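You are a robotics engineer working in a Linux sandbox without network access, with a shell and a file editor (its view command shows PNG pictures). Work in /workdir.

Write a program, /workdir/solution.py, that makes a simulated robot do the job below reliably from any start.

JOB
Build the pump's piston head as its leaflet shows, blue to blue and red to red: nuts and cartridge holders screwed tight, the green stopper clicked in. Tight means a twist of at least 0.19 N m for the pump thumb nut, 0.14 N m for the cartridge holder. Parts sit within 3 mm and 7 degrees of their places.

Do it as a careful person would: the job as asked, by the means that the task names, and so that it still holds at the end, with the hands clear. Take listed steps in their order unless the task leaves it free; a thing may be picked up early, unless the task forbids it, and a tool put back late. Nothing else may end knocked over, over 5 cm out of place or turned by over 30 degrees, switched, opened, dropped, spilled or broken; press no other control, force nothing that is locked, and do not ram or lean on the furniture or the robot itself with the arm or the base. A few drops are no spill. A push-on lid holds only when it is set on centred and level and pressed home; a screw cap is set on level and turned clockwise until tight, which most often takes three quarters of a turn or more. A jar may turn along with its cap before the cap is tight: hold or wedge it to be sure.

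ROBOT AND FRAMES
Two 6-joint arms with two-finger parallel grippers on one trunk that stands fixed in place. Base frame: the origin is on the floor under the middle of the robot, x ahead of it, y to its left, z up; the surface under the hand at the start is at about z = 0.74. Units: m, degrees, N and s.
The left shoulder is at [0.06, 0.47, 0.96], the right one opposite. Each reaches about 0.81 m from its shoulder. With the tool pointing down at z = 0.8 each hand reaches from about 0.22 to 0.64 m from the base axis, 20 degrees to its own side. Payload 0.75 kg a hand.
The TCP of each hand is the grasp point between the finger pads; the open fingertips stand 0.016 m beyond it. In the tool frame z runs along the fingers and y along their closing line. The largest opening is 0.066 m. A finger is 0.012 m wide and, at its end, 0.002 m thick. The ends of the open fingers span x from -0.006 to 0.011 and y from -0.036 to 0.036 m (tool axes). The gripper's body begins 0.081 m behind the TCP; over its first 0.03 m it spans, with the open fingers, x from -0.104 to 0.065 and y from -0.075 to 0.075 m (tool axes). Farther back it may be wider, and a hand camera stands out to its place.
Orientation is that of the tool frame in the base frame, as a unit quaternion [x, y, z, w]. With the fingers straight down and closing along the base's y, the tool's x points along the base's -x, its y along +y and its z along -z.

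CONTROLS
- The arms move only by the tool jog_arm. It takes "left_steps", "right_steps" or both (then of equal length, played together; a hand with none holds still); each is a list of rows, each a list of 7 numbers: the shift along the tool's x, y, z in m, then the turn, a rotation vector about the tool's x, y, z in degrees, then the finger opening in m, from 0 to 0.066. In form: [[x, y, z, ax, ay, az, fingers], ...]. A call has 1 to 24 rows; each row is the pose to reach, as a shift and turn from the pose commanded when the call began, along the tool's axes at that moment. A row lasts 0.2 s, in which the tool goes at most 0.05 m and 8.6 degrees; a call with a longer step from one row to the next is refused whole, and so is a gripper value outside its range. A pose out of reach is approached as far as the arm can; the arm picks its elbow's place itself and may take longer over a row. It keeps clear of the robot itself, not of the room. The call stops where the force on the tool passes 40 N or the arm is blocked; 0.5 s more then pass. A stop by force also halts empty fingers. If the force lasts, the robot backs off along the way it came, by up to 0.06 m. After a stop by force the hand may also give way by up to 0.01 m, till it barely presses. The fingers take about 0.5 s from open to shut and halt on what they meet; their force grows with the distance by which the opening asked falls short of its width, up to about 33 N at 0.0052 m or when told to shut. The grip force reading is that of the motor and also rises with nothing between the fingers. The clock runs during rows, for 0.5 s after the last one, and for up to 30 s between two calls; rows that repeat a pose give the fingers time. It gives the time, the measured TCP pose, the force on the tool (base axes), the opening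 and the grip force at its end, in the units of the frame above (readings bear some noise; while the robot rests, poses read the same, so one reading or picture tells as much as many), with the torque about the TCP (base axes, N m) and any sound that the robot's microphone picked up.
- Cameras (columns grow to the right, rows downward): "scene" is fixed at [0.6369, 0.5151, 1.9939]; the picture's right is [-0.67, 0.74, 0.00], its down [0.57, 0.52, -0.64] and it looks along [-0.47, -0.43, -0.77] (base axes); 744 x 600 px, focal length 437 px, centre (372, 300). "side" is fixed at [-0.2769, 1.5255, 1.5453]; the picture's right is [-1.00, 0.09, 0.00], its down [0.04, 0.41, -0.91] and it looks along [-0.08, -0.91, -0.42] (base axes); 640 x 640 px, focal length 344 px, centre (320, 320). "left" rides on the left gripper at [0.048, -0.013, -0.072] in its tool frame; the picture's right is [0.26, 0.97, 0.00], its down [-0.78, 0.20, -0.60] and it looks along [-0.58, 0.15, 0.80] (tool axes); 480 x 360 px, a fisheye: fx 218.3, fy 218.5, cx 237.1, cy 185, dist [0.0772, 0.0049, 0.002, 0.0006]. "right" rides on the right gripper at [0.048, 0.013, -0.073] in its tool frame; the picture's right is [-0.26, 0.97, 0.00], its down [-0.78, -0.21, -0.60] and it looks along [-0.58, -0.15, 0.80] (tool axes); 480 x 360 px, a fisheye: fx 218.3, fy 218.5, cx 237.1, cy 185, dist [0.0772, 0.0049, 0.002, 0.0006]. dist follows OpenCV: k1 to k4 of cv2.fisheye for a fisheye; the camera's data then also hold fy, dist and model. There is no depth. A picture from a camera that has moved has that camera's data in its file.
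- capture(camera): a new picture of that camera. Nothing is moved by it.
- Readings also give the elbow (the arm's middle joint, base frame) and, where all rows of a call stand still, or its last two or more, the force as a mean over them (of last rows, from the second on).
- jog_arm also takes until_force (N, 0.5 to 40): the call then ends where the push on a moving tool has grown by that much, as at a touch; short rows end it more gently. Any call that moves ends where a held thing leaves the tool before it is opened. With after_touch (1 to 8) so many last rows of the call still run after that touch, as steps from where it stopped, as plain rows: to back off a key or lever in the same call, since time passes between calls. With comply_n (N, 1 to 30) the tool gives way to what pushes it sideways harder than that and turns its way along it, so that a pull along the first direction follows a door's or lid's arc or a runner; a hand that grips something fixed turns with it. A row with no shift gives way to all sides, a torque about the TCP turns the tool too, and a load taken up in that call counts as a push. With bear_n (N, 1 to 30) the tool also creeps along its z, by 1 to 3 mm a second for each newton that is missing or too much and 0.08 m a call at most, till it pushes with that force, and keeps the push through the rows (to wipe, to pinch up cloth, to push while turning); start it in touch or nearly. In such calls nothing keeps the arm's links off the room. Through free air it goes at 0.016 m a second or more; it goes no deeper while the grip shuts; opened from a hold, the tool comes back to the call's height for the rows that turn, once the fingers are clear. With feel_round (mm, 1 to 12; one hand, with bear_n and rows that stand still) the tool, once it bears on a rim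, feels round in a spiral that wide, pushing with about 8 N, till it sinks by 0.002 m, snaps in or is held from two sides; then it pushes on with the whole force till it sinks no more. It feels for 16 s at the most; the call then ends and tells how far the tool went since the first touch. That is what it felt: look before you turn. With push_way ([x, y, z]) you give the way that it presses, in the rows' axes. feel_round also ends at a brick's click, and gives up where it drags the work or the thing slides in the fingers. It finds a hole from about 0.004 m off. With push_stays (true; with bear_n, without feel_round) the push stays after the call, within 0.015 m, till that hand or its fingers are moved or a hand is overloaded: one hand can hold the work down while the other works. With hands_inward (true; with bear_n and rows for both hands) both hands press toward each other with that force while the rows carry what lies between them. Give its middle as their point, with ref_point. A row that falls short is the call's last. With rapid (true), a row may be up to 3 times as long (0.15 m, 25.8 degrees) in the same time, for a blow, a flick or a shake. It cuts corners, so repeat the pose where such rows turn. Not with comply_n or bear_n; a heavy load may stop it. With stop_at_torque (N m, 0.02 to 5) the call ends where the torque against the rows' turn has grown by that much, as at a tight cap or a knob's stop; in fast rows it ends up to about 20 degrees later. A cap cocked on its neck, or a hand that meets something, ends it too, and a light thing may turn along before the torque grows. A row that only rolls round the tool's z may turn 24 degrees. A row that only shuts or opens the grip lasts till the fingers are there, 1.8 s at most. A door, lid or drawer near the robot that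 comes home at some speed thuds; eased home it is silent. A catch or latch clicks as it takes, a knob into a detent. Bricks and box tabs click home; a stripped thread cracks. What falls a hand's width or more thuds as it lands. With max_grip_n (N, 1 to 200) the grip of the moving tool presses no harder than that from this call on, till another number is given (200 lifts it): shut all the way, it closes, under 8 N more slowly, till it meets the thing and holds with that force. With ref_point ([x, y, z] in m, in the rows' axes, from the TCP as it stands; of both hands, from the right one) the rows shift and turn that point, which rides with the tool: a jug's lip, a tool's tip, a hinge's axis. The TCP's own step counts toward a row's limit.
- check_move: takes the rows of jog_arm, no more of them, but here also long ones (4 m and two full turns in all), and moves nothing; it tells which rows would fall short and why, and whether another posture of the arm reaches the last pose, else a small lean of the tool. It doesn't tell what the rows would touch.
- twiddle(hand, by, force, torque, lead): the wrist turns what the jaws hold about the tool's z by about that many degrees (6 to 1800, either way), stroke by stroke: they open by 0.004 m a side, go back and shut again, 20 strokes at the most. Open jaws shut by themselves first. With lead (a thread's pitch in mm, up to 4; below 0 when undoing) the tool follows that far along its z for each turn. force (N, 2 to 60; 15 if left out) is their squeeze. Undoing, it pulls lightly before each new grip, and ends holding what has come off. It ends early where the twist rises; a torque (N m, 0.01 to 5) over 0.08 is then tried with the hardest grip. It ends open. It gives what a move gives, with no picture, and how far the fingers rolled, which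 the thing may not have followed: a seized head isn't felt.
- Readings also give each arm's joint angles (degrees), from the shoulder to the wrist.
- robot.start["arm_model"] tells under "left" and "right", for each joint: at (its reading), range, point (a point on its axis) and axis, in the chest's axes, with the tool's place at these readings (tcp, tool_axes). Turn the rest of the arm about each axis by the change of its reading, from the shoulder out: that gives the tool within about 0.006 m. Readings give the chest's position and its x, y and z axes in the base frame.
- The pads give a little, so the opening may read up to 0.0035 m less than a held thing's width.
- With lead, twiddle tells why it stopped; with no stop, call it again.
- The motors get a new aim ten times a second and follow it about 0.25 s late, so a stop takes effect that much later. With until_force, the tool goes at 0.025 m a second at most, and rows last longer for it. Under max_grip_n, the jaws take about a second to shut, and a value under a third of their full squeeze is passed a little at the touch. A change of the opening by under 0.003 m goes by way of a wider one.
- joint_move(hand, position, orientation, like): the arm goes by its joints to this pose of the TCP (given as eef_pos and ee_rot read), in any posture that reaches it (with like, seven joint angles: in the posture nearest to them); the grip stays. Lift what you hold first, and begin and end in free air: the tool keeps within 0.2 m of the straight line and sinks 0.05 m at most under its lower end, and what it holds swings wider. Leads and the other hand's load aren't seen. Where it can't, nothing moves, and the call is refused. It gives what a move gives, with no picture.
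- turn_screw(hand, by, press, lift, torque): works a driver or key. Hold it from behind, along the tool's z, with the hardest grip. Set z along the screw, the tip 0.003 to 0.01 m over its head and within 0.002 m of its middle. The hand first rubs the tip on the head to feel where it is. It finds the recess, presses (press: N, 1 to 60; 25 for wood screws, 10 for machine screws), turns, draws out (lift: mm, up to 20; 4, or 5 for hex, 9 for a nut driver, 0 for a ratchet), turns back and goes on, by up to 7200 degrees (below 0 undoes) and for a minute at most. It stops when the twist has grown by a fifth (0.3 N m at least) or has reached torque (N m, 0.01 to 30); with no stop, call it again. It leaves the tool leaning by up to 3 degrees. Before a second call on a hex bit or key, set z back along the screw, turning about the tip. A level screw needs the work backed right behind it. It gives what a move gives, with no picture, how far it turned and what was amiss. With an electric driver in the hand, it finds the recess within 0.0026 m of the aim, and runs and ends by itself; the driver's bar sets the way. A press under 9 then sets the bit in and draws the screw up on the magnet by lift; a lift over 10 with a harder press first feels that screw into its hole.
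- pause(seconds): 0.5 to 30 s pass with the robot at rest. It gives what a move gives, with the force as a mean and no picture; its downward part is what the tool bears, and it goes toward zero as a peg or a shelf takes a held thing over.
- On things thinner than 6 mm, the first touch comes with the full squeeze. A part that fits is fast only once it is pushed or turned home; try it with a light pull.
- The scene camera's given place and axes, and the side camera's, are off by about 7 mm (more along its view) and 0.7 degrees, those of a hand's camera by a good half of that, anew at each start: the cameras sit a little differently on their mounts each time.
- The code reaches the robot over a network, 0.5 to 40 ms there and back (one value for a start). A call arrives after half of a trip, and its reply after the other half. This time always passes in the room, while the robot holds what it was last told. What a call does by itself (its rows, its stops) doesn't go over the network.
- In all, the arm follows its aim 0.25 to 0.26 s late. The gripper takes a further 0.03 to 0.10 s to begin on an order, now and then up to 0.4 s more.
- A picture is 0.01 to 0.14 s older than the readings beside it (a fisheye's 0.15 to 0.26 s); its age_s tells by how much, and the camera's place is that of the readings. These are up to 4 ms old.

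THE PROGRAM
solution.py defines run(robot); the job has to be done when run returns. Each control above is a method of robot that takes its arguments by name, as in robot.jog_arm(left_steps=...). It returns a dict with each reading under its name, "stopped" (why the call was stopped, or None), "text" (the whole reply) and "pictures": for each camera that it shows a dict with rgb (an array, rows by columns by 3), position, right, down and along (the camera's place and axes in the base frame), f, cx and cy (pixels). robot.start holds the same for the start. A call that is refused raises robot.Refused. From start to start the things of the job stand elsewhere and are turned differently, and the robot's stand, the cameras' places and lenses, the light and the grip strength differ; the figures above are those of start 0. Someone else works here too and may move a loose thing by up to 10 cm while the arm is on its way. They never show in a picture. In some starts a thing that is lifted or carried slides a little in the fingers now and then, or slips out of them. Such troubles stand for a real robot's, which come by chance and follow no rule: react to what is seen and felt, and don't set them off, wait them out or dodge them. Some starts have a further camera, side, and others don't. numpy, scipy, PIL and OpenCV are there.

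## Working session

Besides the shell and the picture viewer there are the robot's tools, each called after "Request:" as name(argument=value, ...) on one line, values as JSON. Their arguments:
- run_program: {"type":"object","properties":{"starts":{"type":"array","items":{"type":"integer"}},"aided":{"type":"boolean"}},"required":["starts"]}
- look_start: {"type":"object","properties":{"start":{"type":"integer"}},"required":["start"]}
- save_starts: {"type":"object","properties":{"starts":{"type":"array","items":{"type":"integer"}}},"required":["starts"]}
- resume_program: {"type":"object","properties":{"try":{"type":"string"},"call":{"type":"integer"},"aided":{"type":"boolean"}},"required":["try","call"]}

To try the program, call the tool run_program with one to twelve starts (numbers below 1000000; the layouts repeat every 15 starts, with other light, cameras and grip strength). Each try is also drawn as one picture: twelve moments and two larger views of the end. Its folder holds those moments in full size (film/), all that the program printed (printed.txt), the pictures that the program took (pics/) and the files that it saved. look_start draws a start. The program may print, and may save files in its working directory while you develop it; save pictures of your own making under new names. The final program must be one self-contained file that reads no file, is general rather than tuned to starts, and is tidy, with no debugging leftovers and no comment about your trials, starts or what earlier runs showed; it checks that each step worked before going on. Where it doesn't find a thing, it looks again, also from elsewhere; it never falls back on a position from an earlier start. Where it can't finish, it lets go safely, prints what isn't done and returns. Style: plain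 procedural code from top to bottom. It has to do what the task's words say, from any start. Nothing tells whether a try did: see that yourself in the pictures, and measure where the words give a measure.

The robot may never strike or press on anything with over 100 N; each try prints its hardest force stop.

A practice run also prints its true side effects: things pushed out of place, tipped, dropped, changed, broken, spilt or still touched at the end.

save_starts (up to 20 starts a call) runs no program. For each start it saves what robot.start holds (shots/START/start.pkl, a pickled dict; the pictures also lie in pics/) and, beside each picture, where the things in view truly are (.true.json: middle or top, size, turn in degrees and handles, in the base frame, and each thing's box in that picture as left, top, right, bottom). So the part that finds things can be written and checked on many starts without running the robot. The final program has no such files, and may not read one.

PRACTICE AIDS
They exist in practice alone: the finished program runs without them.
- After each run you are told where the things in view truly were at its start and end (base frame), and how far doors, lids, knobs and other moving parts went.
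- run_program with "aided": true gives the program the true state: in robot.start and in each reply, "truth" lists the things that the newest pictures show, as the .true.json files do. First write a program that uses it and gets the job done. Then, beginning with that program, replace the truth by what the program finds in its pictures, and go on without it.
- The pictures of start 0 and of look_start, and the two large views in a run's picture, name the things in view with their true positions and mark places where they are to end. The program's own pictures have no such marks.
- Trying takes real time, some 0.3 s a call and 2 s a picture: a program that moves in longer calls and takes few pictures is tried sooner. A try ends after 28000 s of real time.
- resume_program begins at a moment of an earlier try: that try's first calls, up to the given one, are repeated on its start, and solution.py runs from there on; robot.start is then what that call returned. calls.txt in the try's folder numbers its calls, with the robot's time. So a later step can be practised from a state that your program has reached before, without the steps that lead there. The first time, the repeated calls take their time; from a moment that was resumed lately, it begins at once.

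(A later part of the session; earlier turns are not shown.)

```bash
cd /workdir; cat src/30_arms.py src/40_edges.py
```

```text
# ---------------------------------------------------------------- the arms

UPPER_ARM, FOREARM, HAND = np.array([0.05955, 0, 0.3]), 0.3, 0.1997
JOINT_SIGNS = {"left": np.array([-1, 1, 1, -1, 1, -1]), "right": np.ones(6)}
JOINT_LOW = np.array([-85, -45, 35, -110, 14, -168]) * DEG
JOINT_HIGH = np.array([85, 68, 150, 110, 122, 168]) * DEG
# Per joint, how far it moves the fingertips for each radian, roughly.
LEVERS = np.array([0.6, 0.6, 0.4, 0.2, 0.2, 0.06])
WIDEST = 0.066


def chain(arm, q):
    """The tool's pose at these joint angles, with the joints' axes and origins."""
    waist = rot_z(q[0])
    elbow = arm.shoulder + waist @ rot_y(q[1]) @ UPPER_ARM
    forearm = waist @ rot_y(q[1] + q[2] - np.pi / 2) @ rot_x(q[3])
    wrist = elbow + FOREARM * forearm[:, 0]
    hand = forearm @ rot_y(q[4])
    axes = np.array([UP, waist[:, 1], waist[:, 1], forearm[:, 0], forearm[:, 1], hand[:, 0]])
    origins = np.array([arm.shoulder, arm.shoulder, elbow, wrist, wrist, wrist])
    return pose(wrist + HAND * hand[:, 0], hand @ rot_x(q[5]) @ rot_y(np.pi / 2)), axes, origins


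def jacobian(arm, q):
    T, axes, origins = chain(arm, q)
    return np.vstack([np.cross(axes, T[:3, 3] - origins).T, axes.T])


def posture(arm, T):
    """Joint angles, elbow up, for one tool pose or an array of them."""
    wrist = T[..., :3, 3] - HAND * T[..., :3, 2] - arm.shoulder
    upper, kink = length(UPPER_ARM), np.arctan2(UPPER_ARM[0], UPPER_ARM[2])
    bend = np.arccos(np.clip((length(wrist) ** 2 - upper ** 2 - FOREARM ** 2) / (2 * upper * FOREARM), -1, 1))
    waist = np.arctan2(wrist[..., 1], wrist[..., 0])
    shoulder = (np.arctan2(length(wrist[..., :2]), wrist[..., 2]) - kink
                - np.arctan2(FOREARM * np.sin(bend), upper + FOREARM * np.cos(bend)))
    angles = np.stack([waist, shoulder + bend + kink - np.pi / 2], -1)
    forearm = Rotation.from_euler("ZY", angles.reshape(-1, 2)).as_matrix().reshape(T[..., :3, :3].shape)
    rest = np.swapaxes(forearm, -1, -2) @ T[..., :3, :3] @ rot_y(-np.pi / 2)
    return np.stack([waist, shoulder, bend + kink, np.arctan2(rest[..., 1, 0], -rest[..., 2, 0]),
                     np.arccos(np.clip(rest[..., 0, 0], -1, 1)), np.arctan2(rest[..., 0, 1], rest[..., 0, 2])], -1)


def leeway(q):
    """How far a posture stays from the nearest joint limit; negative where it is out of reach."""
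    return np.minimum(q - JOINT_LOW, JOINT_HIGH - q).min(-1)


def take_readings(reply):
    """Stores a reply's readings. The joint angles are refined by the tool's pose, which reads finer."""
    cell.reply = reply
    cell.sounds += [line for line in reply["text"].splitlines() if line.startswith("heard")]
    for hand, arm in cell.arms.items():
        q = np.delete(reply[hand + "_joint angles"], 2) * JOINT_SIGNS[hand] * DEG
        read = pose(reply[hand + "_eef_pos"], Rotation.from_quat(reply[hand + "_ee_rot"]).as_matrix())
        slope = jacobian(arm, q)
        weighted = slope.T @ np.linalg.inv(spread(0.05, 0.1))
        arm.q = q + np.linalg.solve(weighted @ slope + np.eye(6) / (0.03 * DEG) ** 2,
                                    weighted @ step_between(chain(arm, q)[0], read))
        arm.opening = reply[hand + "_grip_width"]


def error_terms(arm, q):
    """The ways in which the true tool pose departs from the read one, each scaled by its likely size."""
    T, slope = chain(arm, q)[0], jacobian(arm, q)
    tray_turn = 3 * DEG * np.r_[np.cross(UP, T[:3, 3] - cell.tray.T[:3, 3]), UP]
    return np.c_[np.sqrt(spread((12, 12, 2.5), 0.4)), np.kron(np.eye(2), T[:3, :3]) @ np.sqrt(spread(1.2, 1.0)),
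                 np.sqrt(spread(0, 1.8)) @ slope, 0.15 * DEG * slope, tray_turn]


def pose_error(arm, q):
    """The step from the read to the true tool pose and its covariance, as the camera's fixes tell."""
    fixes = sorted(arm.fixes, key=lambda fix: length(fix.q - q))[:25]
    postures = np.array([q] + [fix.q for fix in fixes])
    terms = np.vstack([error_terms(arm, q)] + [fix.terms for fix in fixes])
    joint = terms @ terms.T + np.kron(np.exp(-length(postures[:, None] - postures) / (60 * DEG)), spread(1.0, 0.5))
    if not fixes:
        return np.zeros(6), joint
    gain = np.linalg.solve(joint[6:, 6:] + block_diag(*[fix.spread for fix in fixes]), joint[6:, :6]).T
    return gain @ np.concatenate([fix.error for fix in fixes]), joint[:6, :6] - gain @ joint[6:, :6]


def tool_pose(arm):
    """Where the tool truly is."""
    return moved(chain(arm, arm.q)[0], pose_error(arm, arm.q)[0])


def motor_angles(arm, T):
    """The joint readings at which the tool truly stands at T."""
    return posture(arm, moved(T, -pose_error(arm, posture(arm, T))[0]))


def joint_lag(arm, q, way):
    """How far each joint rests from its aim after moving this way (-1 to 1), by sag and friction."""
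    _, _, origins = chain(arm, q)
    reach = length(origins[2:4, :2] - arm.shoulder[:2]) * (np.sign(q[1] + 0.196), 1)
    load = reach @ (7.6, 12.5) + 0.2
    sag = np.array([0, 0.19 * load, 0.36, 0, 0.1, 0]) * DEG
    friction = np.array([0.19, 0.54 + 0.09 * load, 0.46, 0.22, 0.27, 0.25]) * DEG
    return sag - way * friction + (1 - way) / 2 * arm.lags[0] + (1 + way) / 2 * arm.lags[1]


def send(arm, aims, openings=None, **options):
    """Sends joint aims as rows, dividing the steps that are too long for one row."""
    rows, last = [], arm.aim
    stride = 3 if options.get("rapid") else 1
    for aim, opening in zip(aims, np.broadcast_to(arm.asked if openings is None else openings, len(aims))):
        step = step_between(chain(arm, last)[0], chain(arm, aim)[0])
        count = 1 + int(max(length(step[:3]) / 0.047, length(step[3:]) / (8.2 * DEG)) / stride)
        rows += [(last + (aim - last) * (i + 1) / count, float(np.clip(opening, 0, WIDEST))) for i in range(count)]
        last = aim
    for first in range(0, len(rows), 24):
        start, steps = inverse(chain(arm, arm.aim)[0]), []
        for arm.aim, arm.asked in rows[first:first + 24]:
            T = start @ chain(arm, arm.aim)[0]
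            steps.append([*T[:3, 3].tolist(), *(turn_vector(T[:3, :3]) / DEG).tolist(), arm.asked])
        take_readings(cell.robot.jog_arm(**{arm.hand + "_steps": steps}, **options))
        if cell.reply["stopped"] or length((arm.q - arm.aim) * LEVERS) > 0.045:
            guess_aim(arm)
            raise Trouble(f"the {arm.hand} arm was stopped: {cell.reply['stopped'] or 'it fell short'}")


def guess_aim(arm):
    """After a stop the robot's aim is taken from where the arm rests, until it is restated."""
    arm.way, arm.aim_known = np.zeros(6), False
    arm.aim = arm.q - joint_lag(arm, arm.q, arm.way)


def leading_aims(arm, start, postures):
    """Aims that lead the joints from start through these postures, ahead of their friction."""
    aims = []
    for last, q in zip([start, *postures], postures):
        arm.way = np.clip(arm.way + (q - last) * LEVERS / (0.4 * MM), -1, 1)
        aims.append(q - joint_lag(arm, q, arm.way))
    return aims


def follow(arm, postures, free=True):
    """Takes the arm through these postures. Where a move in free air ends tells more of the joints' lags."""
    run = (postures[-1] - [arm.q, *postures][-2]) * LEVERS
    aims = leading_aims(arm, arm.q, postures)
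    send(arm, aims + aims[-1:])
    if free and arm.aim_known:
        miss = np.clip(arm.q - postures[-1], -0.4 * DEG, 0.4 * DEG) * (np.abs(run) > 0.8 * MM)
        arm.lags += 0.25 * miss * np.array([arm.way < 0, arm.way > 0])


def glide(arm, goal, pace=0.02, free=True):
    """Moves the tool straight to a true pose, by pace in each row and slower at the end."""
    start = chain(arm, arm.q)[0]
    step = step_between(start, chain(arm, motor_angles(arm, goal))[0])
    count = 2 + int(max(length(step[:3]) / pace, length(step[3:]) / (6 * DEG)))
    shares = 1 - (1 - np.arange(1, count + 1) / count) ** 1.4
    follow(arm, [posture(arm, moved(start, share * step)) for share in shares], free)


def steer(arm, frame, goal, press=0.0):
    """One fine step that takes a frame riding on the tool to the place and heading of goal.

    Waist and elbow stay held by their friction, the shoulder only lowers, by press more than needed,
    and the wrist, whose joints stick least, does the rest.
    """
    read, axes, origins = chain(arm, arm.q)
    slope = np.vstack([np.cross(axes, (read @ frame)[:3, 3] - origins).T, axes.T])[[0, 1, 5, 2]]
    miss, turn = step_between(tool_pose(arm) @ frame, goal)[[0, 1, 5, 2]], np.zeros(6)
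    turn[1] = max(np.linalg.solve(slope[:, [1, 3, 4, 5]], miss)[0], 0)
    turn[3:] = np.clip(np.linalg.solve(slope[:3, 3:], (miss - slope @ turn)[:3]), -4 * DEG, 4 * DEG)
    arm.way = np.r_[0, 1, 0, np.clip(turn[3:] / (0.12 * DEG), -0.7, 0.7)]
    aim = arm.q + turn - joint_lag(arm, arm.q, arm.way)
    aim[1] -= press / slope[3, 1]
    stuck = (arm.aim + 0.6 * turn - aim) * turn > 0
    aim[3:] = np.where(stuck, arm.aim + 0.6 * turn, aim)[3:]
    send(arm, [0.25 * arm.aim + 0.75 * aim, aim])


def settle(arm, frame, goal, tolerance):
    """Steers a frame down to goal."""
    for _ in range(5):
        miss = (tool_pose(arm) @ frame - goal)[:3, 3]
        if length(miss[:2]) < tolerance and miss[2] < 1.5 * MM:
            break
        steer(arm, frame, goal)


def sink(arm, depth, pace=0.005):
    """Lowers the aim straight down by depth from where the tool stands, pressing where it is held up."""
    start = chain(arm, arm.q)[0]
    follow(arm, [posture(arm, shifted(start, -down * UP))
                 for down in np.linspace(0, depth, 2 + int(abs(depth) / pace))[1:]], free=False)


def relax(arm):
    """Takes all push out of the joints."""
    arm.way = np.zeros(6)
    send(arm, [arm.q - joint_lag(arm, arm.q, arm.way)])


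def set_grip(arm, opening):
    send(arm, [arm.aim] * 3, opening)


def restate(arm, q):
    """Moves by the joints to a posture in free air, after which the robot's aim is known exactly."""
    aim = q - joint_lag(arm, q, np.zeros(6))
    T = chain(arm, aim)[0]
    take_readings(cell.robot.joint_move(hand=arm.hand, position=T[:3, 3].tolist(),
                                        orientation=Rotation.from_matrix(T[:3, :3]).as_quat().tolist()))
    arm.aim, arm.way, arm.aim_known = aim, np.zeros(6), True

# ---------------------------------------------------------------- fitting shapes to pictures

def project(view, points):
    """Pixels at which a fisheye view shows points."""
    local = within(view.C, points)
    radius = np.hypot(local[..., 0], local[..., 1]) + 1e-12
    angle = np.arctan2(radius, local[..., 2])
    bent = angle * np.polyval([*view.dist[::-1], 1], np.minimum(angle, 1.6) ** 2)
    return view.centre + view.focal * local[..., :2] * (bent / radius)[..., None]


def sight(view, pixels):
    """Directions in which a view looks at pixels."""
    flat = (np.asarray(pixels, float) - view.centre) / view.focal
    angles = np.linspace(0, 1.6, 400)
    angle = np.interp(length(flat), angles * np.polyval([*view.dist[::-1], 1], angles ** 2), angles)[..., None]
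    return np.concatenate([unit(flat) * np.sin(angle), np.cos(angle)], -1) @ view.C[:3, :3].T


def sample(image, pixels):
    """Bilinear samples at a table of pixels; zero outside the picture."""
    pixels = np.asarray(pixels, np.float32)
    return cv2.remap(image, pixels[..., 0], pixels[..., 1], cv2.INTER_LINEAR)


def hidden(eye, points, bodies, shrink=0.4 * MM):
    """Tells for each point whether a body stands between it and the eye."""
    covered = np.zeros(len(points), bool)
    for body in bodies:
        start = within(body.T, eye)
        ray = within(body.T, points) - start + 1e-12
        for box in body.shape.boxes:
            a, b = (box[:3] - box[3:] + shrink - start) / ray, (box[:3] + box[3:] - shrink - start) / ray
            covered |= np.maximum(np.minimum(a, b).max(1), 0) < np.minimum(np.maximum(a, b).min(1), 1)
        flat = ray[:, 0] ** 2 + ray[:, 1] ** 2
        for x, y, z0, z1, r0, r1 in body.shape.cones:
            offset = start[:2] - (x, y)
            middle = -(ray[:, :2] @ offset) / flat
            half = np.sqrt(np.maximum(middle ** 2 - (offset @ offset - (min(r0, r1) - shrink) ** 2) / flat, 0))
            a, b = (z0 + shrink - start[2]) / ray[:, 2], (z1 - shrink - start[2]) / ray[:, 2]
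            covered |= (np.maximum(np.maximum(middle - half, np.minimum(a, b)), 0)
                        < np.minimum(np.minimum(middle + half, np.maximum(a, b)), 1))
    return covered


def contours(body, eye):
    """Points, directions and numbers of the edges that a body turns to the eye."""
    local = within(body.T, eye)
    edges = body.shape.edges
    towards = local - edges[:, :3]
    edges = edges[~(((towards * edges[:, 6:9]).sum(1) > 0) & ((towards * edges[:, 9:12]).sum(1) > 0))]
    points, ways, numbers = [edges[:, :3]], [edges[:, 3:6]], [edges[:, 12]]
    for index, (x, y, z0, z1, r0, r1) in enumerate(body.shape.cones):
        ratio = (r0 + (r1 - r0) * (local[2] - z0) / (z1 - z0)) / length(local[:2] - (x, y))
        for side in (-1, 1) if abs(ratio) < 0.9 else ():
            angle = heading(local[:2] - (x, y)) + side * np.arccos(ratio)
            a, b = (np.array([x + r * np.cos(angle), y + r * np.sin(angle), z]) for r, z in ((r0, z0), (r1, z1)))
            n = max(2, int((z1 - z0) / MM))
            points.append(a + np.outer((np.arange(n) + 0.5) / n, b - a))
            ways.append(np.tile(unit(b - a), (n, 1)))
            numbers.append(np.full(n, 500 + 2 * index + (side > 0)))
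    return carried(body.T, np.vstack(points)), np.vstack(ways) @ body.T[:3, :3].T, np.concatenate(numbers)


def visible_edges(view, bodies, blockers, spacing):
    """Edge points of the bodies that the view shows, about spacing pixels apart."""
    eye = view.C[:3, 3]
    found = [contours(body, eye) for body in bodies]
    points, ways = np.vstack([f[0] for f in found]), np.vstack([f[1] for f in found])
    numbers = np.concatenate([f[2] + 1000 * i for i, f in enumerate(found)])
    pixels = project(view, points)
    run = np.cumsum(np.minimum(length(np.diff(pixels, axis=0, prepend=pixels[:1])), spacing)) // spacing
    keep = np.flatnonzero((np.diff(run, prepend=-1) > 0) & (sample(view.clear, pixels[None])[0] > 0.99))
    keep = keep[~hidden(eye, points[keep], bodies)]
    keep = keep[~hidden(eye, points[keep], blockers, -0.3 * MM)]
    return points[keep], ways[keep], numbers[keep]


def edge_responses(view, points, ways, reach):
    """How sharply the picture changes across each edge point, in half-pixel steps out to reach."""
    pixels = project(view, points)
    along = unit(project(view, points + 1e-4 * ways) - pixels)
    across = along[:, ::-1] * (1, -1)
    line = pixels[:, None] + np.arange(-2 * reach - 1, 2 * reach + 2)[:, None] / 2 * across[:, None]
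    profile = sum(sample(view.image, line + shift * along[:, None]) for shift in (-1.2, 0, 1.2)) / 3
    response = length(profile[:, 2:] - profile[:, :-2]) / view.grain
    return pixels, across, response, sample(view.clear, line[:, 1:-1]) > 0.5


def edge_peaks(response, clear, reach):
    """Offsets and merits of the strongest few edges along each line."""
    before, here, after = response[:, :-2], response[:, 1:-1], response[:, 2:]
    strength = np.where((here > before) & (here >= after) & clear[:, 1:-1], here, 0)
    offset = (np.arange(here.shape[1]) + 1 + 0.5 * (after - before) / np.maximum(2 * here - before - after, 1e-6)) / 2
    best = np.argsort(-strength, axis=1)[:, :2 + reach // 3]
    strength = np.take_along_axis(strength, best, 1)
    merit = strength ** 2 / (strength ** 2 + 4) * (strength > 1) * (strength / (strength[:, :1] + 1e-6)) ** 0.35
    return np.clip(np.take_along_axis(offset, best, 1) - reach, -reach, reach), merit


def register(sets, centre, mean, covariance, reach):
    """The small rigid step about centre that lays edge points onto the edges in their pictures.

    sets holds (view, points, directions). Several guesses drawn from the prior are refined together
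    and the best one is kept. Gives the step, its covariance and each point's merit.
    """
    slopes, offsets, merits = [], [], []
    for view, points, ways in sets:
        pixels, across, response, clear = edge_responses(view, points, ways, reach)
        slope = np.stack([((project(view, points + 1e-5 * e) - pixels) * across).sum(1) / 1e-5 for e in np.eye(3)], 1)
        slopes.append(np.c_[slope, np.cross(points - centre, slope)])
        offset, merit = edge_peaks(response, clear, reach)
        offsets.append(offset)
        merits.append(merit)
    root = np.linalg.cholesky(covariance)
    slope, merit = np.vstack(slopes), np.vstack(merits).astype(np.float32)
    offset = (np.vstack(offsets) - (slope @ mean)[:, None]).astype(np.float32)
    slope = slope @ root
    outer = (slope[:, :, None] * slope[:, None, :]).reshape(-1, 36)
    # Neighbouring points share their errors, so many points count for less than their number.
    trust = 1 / (0.25 + len(slope) / 250)
    guesses = np.linalg.solve(root, -mean)[None]
    widths = [1.5, 1.0, 0.7, 0.7]
    if reach > 4:
        guesses = np.vstack([guesses, np.random.default_rng(0).normal(size=(10 * reach, 6))])
        widths = [reach / 5 + 1, reach / 6 + 1, reach / 10 + 1, 1.5] + widths
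    rows = np.arange(len(slope))
    for width in widths:
        miss = offset - (guesses @ slope.T).astype(np.float32)[:, :, None]
        fits = merit * np.exp(np.float32(-0.5 / width ** 2) * miss ** 2)
        weight, aim = fits.max(2), offset[rows, fits.argmax(2)]
        order = np.argsort(0.5 * (guesses ** 2).sum(1) - trust * weight.sum(1))[:max(4, len(guesses) // 2)]
        weight, aim = weight[order], aim[order]
        normal = trust * (weight @ outer).reshape(-1, 6, 6) + np.eye(6)
        guesses = np.linalg.solve(normal, trust * ((weight * aim) @ slope)[:, :, None])[:, :, 0]
    return mean + root @ guesses[0], root @ np.linalg.inv(normal[0]) @ root.T, weight[0]


def fit_camera(view, landmarks, blockers, covariance, reaches=(8, 3)):
    """Corrects view.C so that the landmarks fit the picture. Sets view.spread and view.match."""
    prior = view.C
    view.spread, view.match, view.support = covariance, 0.0, 0.0
    for reach in reaches:
        points, ways, _ = visible_edges(view, landmarks, blockers, 3 if reach < 5 else 6)
        if len(points) < 15:
            return
        step, view.spread, merit = register([(view, points, ways)], view.C[:3, 3], step_between(prior, view.C),
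                                            covariance, reach)
        view.C = moved(view.C, -step)
        view.match, view.support = merit.mean(), merit.sum()


def fit_body(views, form, prior, covariance, blockers, reaches=(8, 3)):
    """Where a shape stands, from views that are located. Gives its pose, spread and match."""
    body = SimpleNamespace(shape=form, T=prior, spread=covariance, match=0.0, support=0.0)
    for reach in reaches:
        sets = [(view, *visible_edges(view, [body], blockers, 1.5 if reach < 5 else 2.5)[:2]) for view in views]
        sets = [each for each in sets if len(each[1]) > 5]
        if not sets:
            break
        step, body.spread, merit = register(sets, body.T[:3, 3], step_between(body.T, prior), covariance, reach)
        body.T, body.match, body.support = moved(body.T, step), merit.mean(), merit.sum()
    return body


def develop(picture, camera):
    """A view: the smoothed picture with its lens, its grain and the camera's pose."""
    rgb = picture["rgb"].astype(np.float32)
    view = SimpleNamespace(C=camera, focal=np.array([picture["f"], picture["fy"]]), dist=np.array(picture["dist"]),
                           centre=np.array([picture["cx"], picture["cy"]]), image=cv2.GaussianBlur(rgb, (0, 0), 0.6))
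    rows, columns = np.indices(rgb.shape[:2])
    inside = length((np.dstack([columns, rows]) - view.centre) / view.focal) < 1.13
    inside[:2], inside[-2:], inside[:, :2], inside[:, -2:] = False, False, False, False
    view.clear = inside.astype(np.float32)
    view.grain = 1.0 + 0.7 * np.median(length(np.diff(view.image[40:-40:3, 60:-60], axis=1)))
    return view
```

```bash
cd /workdir; cat src/45_looking.py src/50_finding.py
```

```text
# ---------------------------------------------------------------- looking

# One finger in the tool's frame, in millimetres, with y counted from its pad: sharp edges and two hulls.
FINGER_EDGES = np.array([[(6.65, 0.08, 15.76), (-1.41, 0, 15.58)], [(-1.41, 0, 15.58), (-22.96, 5.94, -44.49)],
                         [(7.98, 1.83, 16.96), (15.18, 16.98, -18.49)], [(2.11, 1.89, -2.36), (-15.93, 6.86, -52.57)],
                         [(2.11, 1.89, -2.36), (10.35, 6.14, -43.96)]])
FINGER_HULLS = [np.array([(7, 0, 16), (-2, 0, 16), (8.5, 2.5, 16), (-2, 2.5, 16), (18.5, 5.5, -38), (18.5, 26, -38),
                          (-25, 6, -48), (-25, 26, -40)]),
                np.array([(x, y, z) for y in (6, 26.5) for x, z in
                          ((18, -37), (25.5, -45), (27, -51), (24, -57), (19, -82), (-20, -82), (-26, -50))])]


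def drawn_mount(hand):
    """The camera's pose in the tool's frame by the drawing."""
    side = SIDE[hand]
    axes = np.array([(0.256 * side, 0.9666, 0), (-0.7754, 0.2053 * side, -0.5972), (-0.5772, 0.153 * side, 0.8021)])
    return pose((0.0483, -0.0122 * side, -0.0729), Rotation.from_matrix(axes.T).as_matrix())


def fit_mount(arm, pictures):
    """Finds how the camera sits on the hand from pictures of its wide open fingers."""
    lines = [(edge + (0, WIDEST / 2 / MM, 0)) * (1, side, 1) for edge in FINGER_EDGES for side in (-1, 1)]
    fingers = SimpleNamespace(T=np.eye(4), shape=shape(lines=lines))
    arm.mount = drawn_mount(arm.hand)
    views = [develop(picture, arm.mount) for picture in pictures]
    for reach in (28, 8, 3, 3):
        for view in views:
            view.C = arm.mount
        sets = [(view, *visible_edges(view, [fingers], [], 5)[:2]) for view in views]
        step = register(sets, arm.mount[:3, 3], step_between(drawn_mount(arm.hand), arm.mount), spread(3, 0.3), reach)[0]
        arm.mount = moved(arm.mount, -step)


def hand_view(arm, picture):
    """A view of a hand's picture with the fingers masked, placed where the arm is taken to be."""
    view = develop(picture, arm.mount)
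    fingers = np.zeros(view.clear.shape, np.uint8)
    for hull, side in itertools.product(FINGER_HULLS, (-1, 1)):
        corners = (hull * MM + (0, arm.opening / 2, 0)) * (1, side, 1)
        points = np.vstack([(corners[:, None] * share + corners * (1 - share)).reshape(-1, 3) for share in (0.25, 0.5)])
        cv2.fillConvexPoly(fingers, cv2.convexHull(project(view, points).round().astype(np.int32)), 1)
    view.clear *= 1 - cv2.dilate(fingers, np.ones((5, 5), np.uint8))
    error, doubt = pose_error(arm, arm.q)
    tool = moved(chain(arm, arm.q)[0], error)
    view.arm, view.q, view.C = arm, arm.q, tool @ arm.mount
    view.spread = spread_at(doubt + spread(0.35, 0.15), view.C[:3, 3] - tool[:3, 3])
    return view


def locate(view):
    """Fits a view to the tray and the parts fitted so far. A good fit becomes a fix for its arm."""
    arm, prior, doubt = view.arm, view.C, view.spread
    reaches = (40, 16, 8, 3)[np.searchsorted((-2.5, -1.2), -np.sqrt(doubt[3:, 3:].trace()) / DEG):]
    landmarks = [cell.tray] + [part for part in cell.parts if part.fitted and part.kind.long]
    fit_camera(view, landmarks, without(cell.parts, *landmarks), 2 * doubt, reaches)
    view.located = view.match > 0.45 and view.support > 25
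    if not view.located:
        view.C, view.spread = prior, doubt
        return
    tool = view.C @ inverse(arm.mount)
    arm.fixes.append(SimpleNamespace(q=view.q, terms=error_terms(arm, view.q),
                                     error=step_between(chain(arm, view.q)[0], tool),
                                     spread=spread_at(view.spread, tool[:3, 3] - view.C[:3, 3]) + spread(0.15, 0.08)))


def balance(view):
    """Sets view.tint (hue, saturation and value, with the table's grey as white) and view.dots (dark spots)."""
    places = plan_grid((-0.24, -0.5), (0.11, 0.5), 0.01)
    pixels = project(view, floor_points(places))
    expected = np.where(on_tray(places)[..., None], TRAY_COLOUR, 1)
    ratios = (sample(view.image, pixels) / expected)[sample(view.clear, pixels) > 0.99]
    white = np.median(ratios, axis=0) if len(ratios) else view.image.mean((0, 1))
    view.tint = cv2.cvtColor((view.image / white).astype(np.float32), cv2.COLOR_RGB2HSV)
    filled = cv2.morphologyEx(view.tint[..., 2], cv2.MORPH_CLOSE, cv2.getStructuringElement(cv2.MORPH_ELLIPSE, (13, 13)))
    view.dots = cv2.dilate(1 - view.tint[..., 2] / (filled + 0.01), np.ones((3, 3)))


def look(arm):
    """Takes a picture with a hand's camera and locates it."""
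    view = hand_view(arm, cell.robot.capture(camera=arm.hand)["pictures"][arm.hand])
    if arm.load:
        arm.load.T = tool_pose(arm) @ arm.hold
    locate(view)
    balance(view)
    return view

# ---------------------------------------------------------------- finding things

def find_tray(views):
    """The tray's pose, roughly, from where the views show green on the table; None if they show too little."""
    pitch = 5 * MM
    places = plan_grid((0.1, -0.7), (0.95, 0.7), pitch)
    points = np.dstack([places, np.full(places.shape[:2], TRAY_FLOOR)])
    green, seen = 0, 0.5
    for view in views:
        pixels = project(view, points)
        colours, clear = sample(view.image, pixels), sample(view.clear, pixels)
        table = colours[(clear > 0.99) & (places[..., 0] > 0.28) & (np.abs(places[..., 1]) < 0.55)]
        r, g, b = np.moveaxis(colours / np.percentile(table, 80, axis=0), -1, 0)
        green, seen = green + clear * (((g > 1.14 * r) & (g > 0.97 * b)) - 0.3), seen + clear
    best, found = 0.15, None
    for yaw in np.arange(-30, 31) * DEG:
        local = plan_grid((-0.4, -0.4), (0.401, 0.401), pitch) @ rot_z(yaw)[:2, :2]
        inside = ((local > TRAY_LOW) & (local < TRAY_HIGH)).all(-1)
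        score = cv2.filter2D(green / seen, -1, inside / inside.sum(), borderType=cv2.BORDER_CONSTANT)
        if score.max() > best:
            best, found = score.max(), pose(points.reshape(-1, 3)[score.argmax()], rot_z(yaw))
    return found


def find_leaflet(views):
    """Fits the leaflet, which leans back behind the tray."""
    views = nearest_views(views, carried(cell.tray.T, (0.18, 0, 0.05)), 8)
    guesses = [cell.tray.T @ pose((0.16, y, -2 * MM), rot_y(28 * DEG)) for y in np.linspace(-0.2, 0.2, 9)]
    return max((fit_body(views, LEAFLET, guess, spread((20, 25, 1), (0.1, 1, 4)), [cell.tray], (24, 8, 3))
                for guess in guesses), key=lambda body: body.match)


def nearest_views(views, point, count=6):
    showing = [view for view in views if sample(view.clear, project(view, point)[None, None])[0, 0] > 0.99]
    return sorted(showing, key=lambda view: length(view.C[:3, 3] - point))[:count]


def coloured(view, colour):
    """1 where a view shows this colour, else 0."""
    (hue, saturation, value), (hues, saturations, values) = np.moveaxis(view.tint, -1, 0), colour
    return view.clear * (((hue - hues[0]) % 360 <= hues[1] - hues[0]) & (value >= values[0]) & (value < values[1])
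                         & (saturation >= saturations[0]) & (saturation < saturations[1]))


def colour_share(views, points, colour, blockers=()):
    """The share of these points' images that have the colour."""
    hits, seen = 0.0, 0.5
    for view in views:
        pixels = project(view, points)[None]
        free = ~hidden(view.C[:3, 3], points, blockers)
        hits, seen = hits + sample(coloured(view, colour), pixels)[0] @ free, seen + sample(view.clear, pixels)[0] @ free
    return hits / seen


def inner_points(kind):
    """Points inside a part, which show its colour from all sides."""
    return np.array([(0.6 * kind.radius * np.cos(a), 0.6 * max(kind.radius, kind.long / 2) * np.sin(a), z)
                     for a in np.arange(8) * np.pi / 4 for z in kind.face * np.array([0.8, 1])])


def likely_places(views, kind, places, lying):
    """A map of how much each place looks like this kind of part, and the part's likely heading there."""
    points = floor_points(places, kind.radius if lying else kind.face)
    colour, dots, total = 0, 0, 1e-3
    for view in views:
        pixels, ray = project(view, points), view.C[:3, 3] - points
        weight = sample(view.clear, pixels) * (0.2 * ray[..., 2] / (ray ** 2).sum(-1)) ** 3
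        colour, total = colour + weight * sample(coloured(view, kind.colour), pixels), total + weight
        dots = dots + weight * sample(view.dots, pixels)
    pitch = places[1, 0, 0] - places[0, 0, 0]
    half = np.array([kind.radius, (kind.height if lying else kind.long) / 2])
    size = (int(length(half) / pitch) + 7) * pitch
    yaws = np.arange(0, 180, 5 if kind.long else 15 if lying else 180) * DEG
    scores = []
    for yaw in yaws:
        local = plan_grid((-size, -size), (size + pitch / 2, size + pitch / 2), pitch) @ rot_z(yaw)[:2, :2]
        beyond = (np.abs(local) - half).max(-1) if half[1] else length(local) - kind.radius
        face, around = beyond < -MM, (beyond > 3 * MM) & (beyond < 9 * MM)
        contrast = 1 - cv2.filter2D(colour / total, -1, around / around.sum())
        if len(kind.holes) and not lying:
            holes = sum(length(local - (0, y)) < 2.1 * MM for y in kind.holes)
            contrast = 0.3 * contrast + np.clip(
                3 * cv2.filter2D(dots / total, -1, holes / holes.sum() - 1.5 * face / face.sum()), 0, 0.7)
        scores.append(contrast * cv2.filter2D(colour / total, -1, face / face.sum()))
    return np.max(scores, 0), yaws[np.argmax(scores, 0)]


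def resting_poses(kind, place, yaw, lying):
    """The ways in which a part may rest at a place, each with its spread."""
    level = pose(floor_points(place), cell.tray.T[:3, :3] @ rot_z(yaw))
    if lying:
        return [(level @ pose(kind.radius * UP, rot_x(side * np.pi / 2)) @ pose(-kind.height / 2 * UP),
                 spread((5, 5, 1.5), (3, 3, 8))) for side in (-1, 1)]
    if kind.long:
        return [(level @ pose(axes=rot_z(turn)), spread((3, 3, 1), (0.7, 0.7, 3))) for turn in (0, np.pi)]
    poses = [(level, spread((2.5, 2.5, 0.3), 0.2))]
    beyond = np.r_[place - TRAY_HIGH, TRAY_LOW - place]
    if abs(beyond.max()) < kind.radius + 5 * MM and kind.height < 2 * kind.radius:
        outward = rot_z(beyond.argmax() * np.pi / 2)
        poses += [(level @ pose((kind.height / 2 + 3 * MM) * UP, outward @ rot_y(lean * DEG)) @ pose(-kind.height / 2 * UP),
                   spread(2.5, 8)) for lean in (-12, 18, 38)]
    return poses


def fit_part(views, name, prior, covariance, blockers, reaches=(8, 3, 3)):
    """A part fitted to views. Its quality tells how well edges and colour agree with them."""
    kind = KINDS[name]
    part = fit_body(views, kind.shape, prior, covariance, blockers, reaches)
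    part.name, part.kind, part.fitted = name, kind, False
    part.quality = part.match * colour_share(views, carried(part.T, inner_points(kind)), kind.colour, blockers)
    return part


def dot_share(views, T):
    """How well the pump head's blue and red dots show where they would with the head at T."""
    return np.mean([colour_share(views, carried(T, np.array([(-18.5, y, 33.5)]) * MM), colour)
                    for y, colour in ((25, BLUE), (-25, RED))])


def detect(views, name, lying=False):
    """The places where the views may show a part of this kind that is not yet known, best first."""
    kind, pitch = KINDS[name], 2 * MM
    places = plan_grid((-0.26, -0.58), (0.3, 0.58), pitch)
    score, yaws = likely_places(views, kind, places, lying)
    known = [cell.leaflet, cell.tray] + cell.parts
    level = 8 * MM if kind.radius > 8 * MM else 12 * MM
    taken = gaps(np.dstack([floor_points(places, level), np.zeros(score.shape)]), known) < (kind.radius > 8 * MM) * 5 * MM
    behind = within(cell.leaflet.T, floor_points(places))
    score[taken | ((behind[..., 0] > 0) & (np.abs(behind[..., 1]) < 0.21))] = 0
    candidates = [(place, 0, 0.6) for place in PISTON_STANDS if name == "piston" and not lying]
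    while len(candidates) < 5 and score.max() > 0.12:
        best = np.unravel_index(score.argmax(), score.shape)
        candidates.append((places[best], yaws[best], score[best]))
        score[length(places - places[best]) < max(2 * kind.radius, lying * kind.height / 2)] = 0
    found = []
    for place, yaw, likeness in candidates:
        near = nearest_views(views, floor_points(place, kind.face))
        fits = [fit_part(near, name, *each, known) for each in resting_poses(kind, place, yaw, lying)]
        part = max(fits, key=lambda fit: fit.quality * (1.15 if tilt(fit.T) < DEG else 1)
                   + (dot_share(near, fit.T) if name == "pump head" else 0))
        part.score = part.quality * np.sqrt(likeness)
        found.append(part)
    return sorted(found, key=lambda part: -part.score)


def take_stock(views, lying):
    """Lists the loose parts that the views show, large and plain ones first. Gives the names of those missing."""
    cell.parts, missing = [part for part in cell.parts if part.fitted], []
    for name in sorted(KINDS, key=lambda name: (not KINDS[name].long, KINDS[name].colour[1][0] == 0, -KINDS[name].height)):
        kind = KINDS[name]
        found = detect(views, name) + (detect(views, name, lying=True) if lying and not kind.long else [])
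        wanted = len(kind.seats) - sum(part.name == name for part in cell.parts)
        for part in sorted(found, key=lambda part: -part.score):
            middle = np.r_[carried(part.T, kind.height / 2 * UP), 0]
            if wanted and part.score > (0.4 if kind.long else 0.3) and gaps(middle, cell.parts) > 4 * MM:
                cell.parts.append(part)
                wanted -= 1
        missing += [name] * wanted
    return missing
```

```bash
cd /workdir; cat src/60_planning.py src/70_survey.py
```

```text
# ---------------------------------------------------------------- planning

# The middle of the fingertips' edge, where a part is pinched, in the tool's frame.
TIP = np.array([2.6, 0, 15]) * MM
REGRIP_COST = 6


def hand_balls(opening):
    """Balls (x, y, z, radius) that fill the gripper, in the tool's frame."""
    balls = [(53, -12, -86, 15), (53, 12, -86, 15), (-85, 0, -110, 30), (-50, 0, -108, 28)]
    balls += [(0, 0, z, 42) for z in (-135, -170, -205)]
    balls += [(x, y, -98, 19) for x in (-15, 15) for y in (-60, -40, -20, 0, 20, 40, 60)]
    levels = (-82, -51, -38, 16)
    for z in (14.8, 12.5, 9.5, 6, 1.5, -4, -11, -19, -28, -38, -50, -62, -74):
        back, front = np.interp(z, levels, (-20, -26, -22, -2)), np.interp(z, levels, (19, 27, 19, 7.5))
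        inner, outer = np.interp(z, levels, (6, 6, 5.5, 0)), np.interp(z, levels, (26.5, 26.5, 26, 2))
        half = (outer - inner) / 2
        balls += [(x, side * (opening / 2 / MM + inner + half), z, 1.1 * half)
                  for x in np.linspace(back + half, front - half, 4) for side in (-1, 1)]
    return np.array(balls) * MM


def part_balls(kind):
    """Balls that cover a part, in its own frame."""
    radius = min(kind.radius, 0.02)
    ends = max(kind.long / 2 - radius, 0)
    return np.array([(x, y, z, 1.2 * radius) for x in {radius - kind.radius, kind.radius - radius}
                     for y in np.unique(np.linspace(-ends, ends, 7))
                     for z in np.linspace(0, kind.height, 3 + int(kind.height / radius))[1:-1]])


def placed_balls(poses, balls):
    """Balls of a frame, for each of its poses."""
    centres = balls[:, :3] @ np.swapaxes(poses[..., :3, :3], -1, -2) + poses[..., None, :3, 3]
    return np.concatenate([centres, np.broadcast_to(balls[:, 3:], (*centres.shape[:-1], 1))], -1)


def gaps(balls, bodies, far=0.03):
    """Each ball's distance from the nearest body, up to far."""
    flat = balls.reshape(-1, 4)
    gap = np.full(len(flat), far)
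    for body in bodies:
        boxes, cones = body.shape.boxes, body.shape.cones
        radii = cones[:, 4:].max(1)
        centres = np.vstack([boxes[:, :3], np.c_[cones[:, :2], cones[:, 2:4].mean(1)]])
        halves = np.vstack([boxes[:, 3:], np.c_[radii, radii, (cones[:, 3] - cones[:, 2]) / 2]])
        local = within(body.T, flat[:, :3])
        near = np.flatnonzero(((local + flat[:, 3:] + far > (centres - halves).min(0))
                               & (local - flat[:, 3:] - far < (centres + halves).max(0))).all(1))
        for index, (centre, half) in enumerate(zip(centres, halves)):
            offset = np.abs(local[near] - centre)
            beyond = offset - half if index < len(boxes) else np.c_[length(offset[:, :2]), offset[:, 2]] - half[1:]
            distance = length(np.maximum(beyond, 0)) + np.minimum(beyond.max(1), 0)
            gap[near] = np.minimum(gap[near], distance - flat[near, 3])
    return gap.reshape(balls.shape[:-1])


def obstacles(*ignored):
    return [TRUNK, cell.table, cell.tray, cell.leaflet] + without(cell.parts, *ignored)


def hand_axes(azimuth, lean):
    """Tool axes with the fingers pointing down, leaning towards azimuth and closing level."""
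    return rot_z(azimuth) @ rot_y(np.pi - lean)


def joint_line(arm, start, end):
    """Postures from start to end, close enough for a row each."""
    poses = [chain(arm, start + share * (end - start))[0] for share in np.linspace(0, 1, 7)]
    steps = np.array([step_between(a, b) for a, b in zip(poses, poses[1:])])
    count = 1 + int(6 * max(length(steps[:, :3]).max() / 0.04, length(steps[:, 3:]).max() / (7.5 * DEG)))
    return [start + (end - start) * (i + 1) / count for i in range(count)]


def raised(arm, q, rise):
    """The posture with the tool higher by rise, drawn in where the arm would not reach."""
    T = shifted(chain(arm, q)[0], rise * UP)
    wrist = T[:3, 3] - HAND * T[:3, 2] - arm.shoulder
    excess = max(length(wrist[:2]) - np.sqrt(max(0.59 ** 2 - wrist[2] ** 2, 0.04)), 0)
    return np.clip(posture(arm, shifted(T, -excess * unit(wrist * (1, 1, 0)))), JOINT_LOW, JOINT_HIGH)


def route_gaps(arm, route):
    """The room round the hand and its load at and between the postures of a route."""
    balls = hand_balls(max(arm.opening, arm.asked))
    if arm.load:
        balls = np.vstack([balls, placed_balls(arm.hold, part_balls(arm.load.kind))])
    fine = [a + share * (b - a) for a, b in zip(route, route[1:]) for share in (0, 1 / 3, 2 / 3)] + route[-1:]
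    poses = np.array([chain(arm, q)[0] for q in fine])
    return gaps(placed_balls(poses, balls), obstacles(arm.load)).min(1)


def travel(arm, goal):
    """Takes the hand to a true pose by the lowest route that keeps clear of everything."""
    start, end = arm.q, motor_angles(arm, goal)
    levels = [chain(arm, q)[0][2, 3] for q in (start, end)]
    best, least = None, np.inf
    for top in (0, max(levels), *(max(levels) + np.array([0.03, 0.06, 0.1, 0.14, 0.19]))):
        corners = [start] + [raised(arm, q, top - z) for q, z in zip((start, end), levels) if top > z + 0.005] + [end]
        route = [start] + [q for a, b in zip(corners, corners[1:]) for q in joint_line(arm, a, b)]
        room = route_gaps(arm, route)
        steps = np.arange(len(room)) * 1.5 * MM
        wanted = np.minimum(np.minimum(room[0] + steps, room[-1] + steps[::-1]) - 3 * MM, 0.022)
        lack = (wanted - room).max()
        if lack < least - MM:
            best, least = route, lack
        if lack <= 0:
            break
    if least > 0.02 or leeway(end) < -4 * DEG:
        raise Trouble(f"the {arm.hand} arm has no free way")
    follow(arm, best[1:-1] + [0.7 * best[-1] + 0.3 * best[-2], best[-1]])
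    arm.parked = False
    if not arm.aim_known:
        restate(arm, end)


def park(arm):
    """Takes a hand up and out to its own side."""
    side = SIDE[arm.hand]
    if not arm.parked:
        travel(arm, pose((0.36, 0.52 * side, 0.98), hand_axes(10 * DEG * side, 10 * DEG)))
        arm.parked = True


def grip_pose(azimuth, lean, height, cant=0.0):
    """The tool in a part's frame when it pinches the part's axis at this height, one finger lower by cant."""
    axes = hand_axes(azimuth, lean) @ rot_x(cant)
    return pose(height * UP - axes @ TIP, axes)


def grip_table(kind):
    """All grips on a kind of part, by height, lean and azimuth."""
    leans = (np.arange(-45, 66, 5) if kind.long else np.arange(-60, 91, 5)) * DEG
    azimuths, cants = ((-90, 90), range(-15, 16, 5)) if kind.long else (range(-180, 180, 10), [0])
    return np.array([[[grip_pose(azimuth * DEG, lean, height, cant * DEG) for azimuth in azimuths for cant in cants]
                      for lean in leans] for height, _ in kind.grips])


def stance_costs(arm, tools, opening, rise, bodies, lenient=False):
    """How awkward each tool pose is; infinite where it, or the pose higher by rise, can't be taken."""
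    costs = np.full(tools.shape[:-2], np.inf)
    q = posture(arm, tools)
    if leeway(q).max() < -5 * DEG:
        return costs
    error = pose_error(arm, q.reshape(-1, 6)[np.argmin(np.abs(q[..., 3]) + np.abs(q[..., 5]) - 5 * leeway(q))])[0]
    read = tools.copy()
    read[..., :3, :3], read[..., :3, 3] = turn_matrix(-error[3:]) @ tools[..., :3, :3], tools[..., :3, 3] - error[:3]
    q = posture(arm, read)
    spare = np.minimum(leeway(q), leeway(posture(arm, pose(rise * UP) @ read)))
    usable = spare > -4 * DEG * lenient
    balls = hand_balls(opening)
    room = gaps(placed_balls(tools[usable], balls), bodies) / (1 + length(balls[:, :3] - TIP) / 0.07)
    crowding = np.exp(-np.maximum(room, -2 * MM) / (1.3 * MM)).sum(1)
    costs[usable] = (np.where(room.min(1, initial=1) > -1.5 * MM * lenient, crowding, np.inf)
                     + 2 * np.exp(-spare[usable] / (4 * DEG)) + 0.3 * q[usable, 3] ** 2 + 0.15 * q[usable, 5] ** 2)
    return costs


def grip_costs(arm, part, T, rise, slack):
    """The cost of each grip in the table, with the part at T and the jaws wider than it by slack."""
    table = part.kind.table
    leaning = 2 * (1 + table[..., 2, 2]) + 3 * np.maximum(table[..., 2, 0], 0) + 20 * np.abs(table[..., 2, 1])
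    return leaning + np.array([stance_costs(arm, T @ grips, min(width + slack, WIDEST), rise, obstacles(part))
                               for grips, (_, width) in zip(table, part.kind.grips)])


def resting_places(part):
    """Poses on the tray's floor where a part can be put down with room around it."""
    kind = part.kind
    turns = [rot_z(yaw * DEG) for yaw in range(0, 360, 30)]
    attitudes = [pose(axes=turn) for turn in (turns if kind.long else turns[:1])]
    if tilt(part.T) > 60 * DEG:
        attitudes += [pose(kind.radius * UP, turn @ rot_x(np.pi / 2)) @ pose(-kind.height / 2 * UP) for turn in turns]
    places = []
    for attitude, y in itertools.product(attitudes, (-0.26, -0.13, 0, 0.13)):
        spots = floor_points(plan_grid((-0.18, y), (0.06, y + 0.13), 0.012)).reshape(-1, 3)
        poses = np.array([shifted(attitude, spot) for spot in spots])
        balls = placed_balls(poses, part_balls(kind))
        local = within(cell.tray.T, balls[..., :3])[..., :2]
        rim = np.minimum(local - TRAY_LOW, TRAY_HIGH - local).min(-1) - balls[..., 3] - 5 * MM
        fixtures = SimpleNamespace(T=cell.tray.T, shape=FIXTURES)
        room = np.minimum(gaps(balls, [fixtures] + without(cell.parts, part), 0.06), 2 * rim).min(1)
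        if room.max() > 6 * MM:
            places.append(poses[room.argmax()])
    return places


def carrying_costs(part, poses, rise, slack):
    """Costs by pose, arm and grip. A round part may be turned at will, so only its best azimuth counts."""
    costs = np.array([[grip_costs(arm, part, T, rise, slack) for arm in cell.arms.values()] for T in poses])
    return costs if part.kind.long else costs.min(-1, keepdims=True)


def plan_carry(part, seats):
    """The arm and grip for the next carry of a part: to one of the seats, or to a resting place on its way.

    A resting place lets the other arm take over, or the same arm with a better grip.
    """
    taking = np.array([grip_costs(arm, part, part.T, 0.035, 0.014) for arm in cell.arms.values()])
    targets, leaving = list(seats), carrying_costs(part, seats, part.kind.entry - part.kind.release + 0.02, 0.008)
    rests = resting_places(part) if (taking + leaving).min() > taking.min() + leaving.min() + REGRIP_COST else []
    if rests:
        resting = carrying_costs(part, rests, 0.035, 0.014)
        onward = leaving
        for _ in range(3):
            remaining = (resting + onward.min(0)).min((1, 2, 3, 4), keepdims=True)
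            onward = np.concatenate([leaving, resting + REGRIP_COST + remaining])
        targets, leaving = targets + rests, onward
    total = taking + leaving
    target, arm, *grip = np.unravel_index(total.argmin(), total.shape)
    return SimpleNamespace(cost=total.min(), part=part, arm=cell.arms[HANDS[arm]], grip=part.kind.table[tuple(grip)],
                           width=part.kind.grips[grip[0], 1], target=targets[target], direct=target < len(seats))


def best_heading(arm, target, rise):
    """The target pose, turned about the held part's axis as suits the arm best."""
    part = arm.load
    turns = [0] if part.kind.long else np.arange(0, 360, 5) * DEG
    targets = np.array([target @ pose(axes=rot_z(turn)) for turn in turns])
    costs = stance_costs(arm, targets @ inverse(arm.hold), arm.opening + 0.008, rise, obstacles(part), lenient=True)
    if np.isinf(costs.min()):
        raise Trouble(f"the {part.name} sits awkwardly in the fingers")
    return targets[costs.argmin()]


def plan_strokes(part, seat):
    """The arm, lean and range of azimuths with which a part is best turned on its seat."""
    height, width = part.kind.grips[0]
    leans, azimuths = np.arange(0, 56, 5) * DEG, np.arange(-170, 171, 10) * DEG
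    tools = np.array([[shifted(grip_pose(azimuth, lean, height), seat[:3, 3]) for azimuth in azimuths] for lean in leans])
    plans = []
    for arm in cell.arms.values():
        for lean, costs in zip(leans, stance_costs(arm, tools, width + 0.013, 0.01, obstacles(part))):
            ends = np.flatnonzero(np.diff(np.r_[False, costs < 3, False])).reshape(-1, 2)
            plans += [SimpleNamespace(arm=arm, lean=lean, azimuths=azimuths[first:last][::-1],
                                      merit=min(azimuths[last - 1] - azimuths[first], np.pi) - lean)
                      for first, last in ends if last > first + 3]
    if not plans:
        raise Trouble(f"no hand can turn the {part.name}")
    return max(plans, key=lambda plan: plan.merit)

# ---------------------------------------------------------------- surveying

# The spots on its own side of the tray at which each hand looks.
SPOTS = np.array([(-0.1, 0.2), (-0.1, 0.05), (-0.22, 0.05), (-0.22, 0.22), (-0.22, 0.38), (-0.08, 0.38),
                  (0.05, 0.38), (0.05, 0.22), (0.05, 0.06)])


def viewpoint(arm, spot, height):
    """A free tool pose, as steep as can be and at least this high over a spot, that points at it, or None."""
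    for rise, lean in itertools.product((0, 0.03, 0.06), np.arange(-5, 61, 5) * DEG):
        axes = hand_axes(heading(spot - arm.shoulder), lean)
        T = pose(spot - axes[:, 2] * (height + rise) / np.cos(lean), axes)
        if leeway(motor_angles(arm, T)) > 4 * DEG and gaps(placed_balls(T, hand_balls(WIDEST)), obstacles()).min() > 0.025:
            return T
    return None


def tour(spots, height):
    """Has each hand in turn look at the spots on its side. Gives the views."""
    views = []
    for arm in cell.arms.values():
        park(cell.arms[OTHER[arm.hand]])
        arm.asked = WIDEST
        for spot in floor_points(spots * (1, SIDE[arm.hand])):
            goal = viewpoint(arm, spot, height + 0.04 * (not arm.fixes))
            if goal is not None:
                travel(arm, goal)
                views.append(look(arm))
    return views


def meet_tray():
    """Finds the cameras' mounts and, roughly, the tray. Until it is fitted, the leaflet counts as a wall behind it."""
    pictures = {hand: [cell.robot.start["pictures"][hand]] for hand in HANDS}
    views = [hand_view(arm, pictures[hand][0]) for hand, arm in cell.arms.items()]
    for x, y in ((0.36, 0.26), (0.42, 0.18), (0.32, 0.4)):
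        for hand, arm in cell.arms.items():
            restate(arm, posture(arm, pose((x, y * SIDE[hand], 1.02), hand_axes(-15 * DEG * SIDE[hand], 0))))
            pictures[hand].append(cell.robot.capture(camera=hand)["pictures"][hand])
            fit_mount(arm, pictures[hand])
            views.append(hand_view(arm, pictures[hand][-1]))
        T = find_tray(views)
        if T is not None:
            cell.tray.T = cell.table.T = T
            cell.leaflet = SimpleNamespace(T=T @ pose((0.12, 0, 0), rot_y(28 * DEG)),
                                           shape=shape(filling=[(0, 20, -400, 400, 0, 300)]))
            return
    raise Trouble("the kit's tray is not to be seen")


def recentre(views):
    """Moves the tray, with all that was located on it, to where the readings of both arms put it on average."""
    fixes = [(fix, chain(arm, fix.q)[0]) for arm in cell.arms.values() for fix in arm.fixes]
    if not all(arm.fixes for arm in cell.arms.values()):
        raise Trouble("a hand's camera can't make out the tray")
    read = np.array([T[:3, 3] for _, T in fixes]) * (1, 1, 0)
    seen = read + np.array([fix.error[:3] for fix, _ in fixes]) * (1, 1, 0)
    a, b = seen - seen.mean(0), read - read.mean(0)
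    correction = pose(read.mean(0), rot_z(np.arctan2(np.cross(a, b)[:, 2].sum(), (a * b).sum()))) @ pose(-seen.mean(0))
    cell.tray.T = cell.table.T = correction @ cell.tray.T
    for fix, T in fixes:
        fix.error = step_between(T, correction @ moved(T, fix.error))
    for view in views:
        view.C = correction @ view.C


def survey(first=False):
    """Finds the leaflet and all loose parts, looking again from elsewhere while any is missing."""
    views = []
    for shift, height in (((0, 0), 0.18), ((0.06, 0.08), 0.14)):
        views += tour(SPOTS + shift, height)
        if first:
            recentre(views)
            leaflet = find_leaflet(views)
            if leaflet.match > 0.5:
                cell.leaflet = leaflet
        if not take_stock(views, lying=False) or not take_stock(views, lying=True):
            return
```

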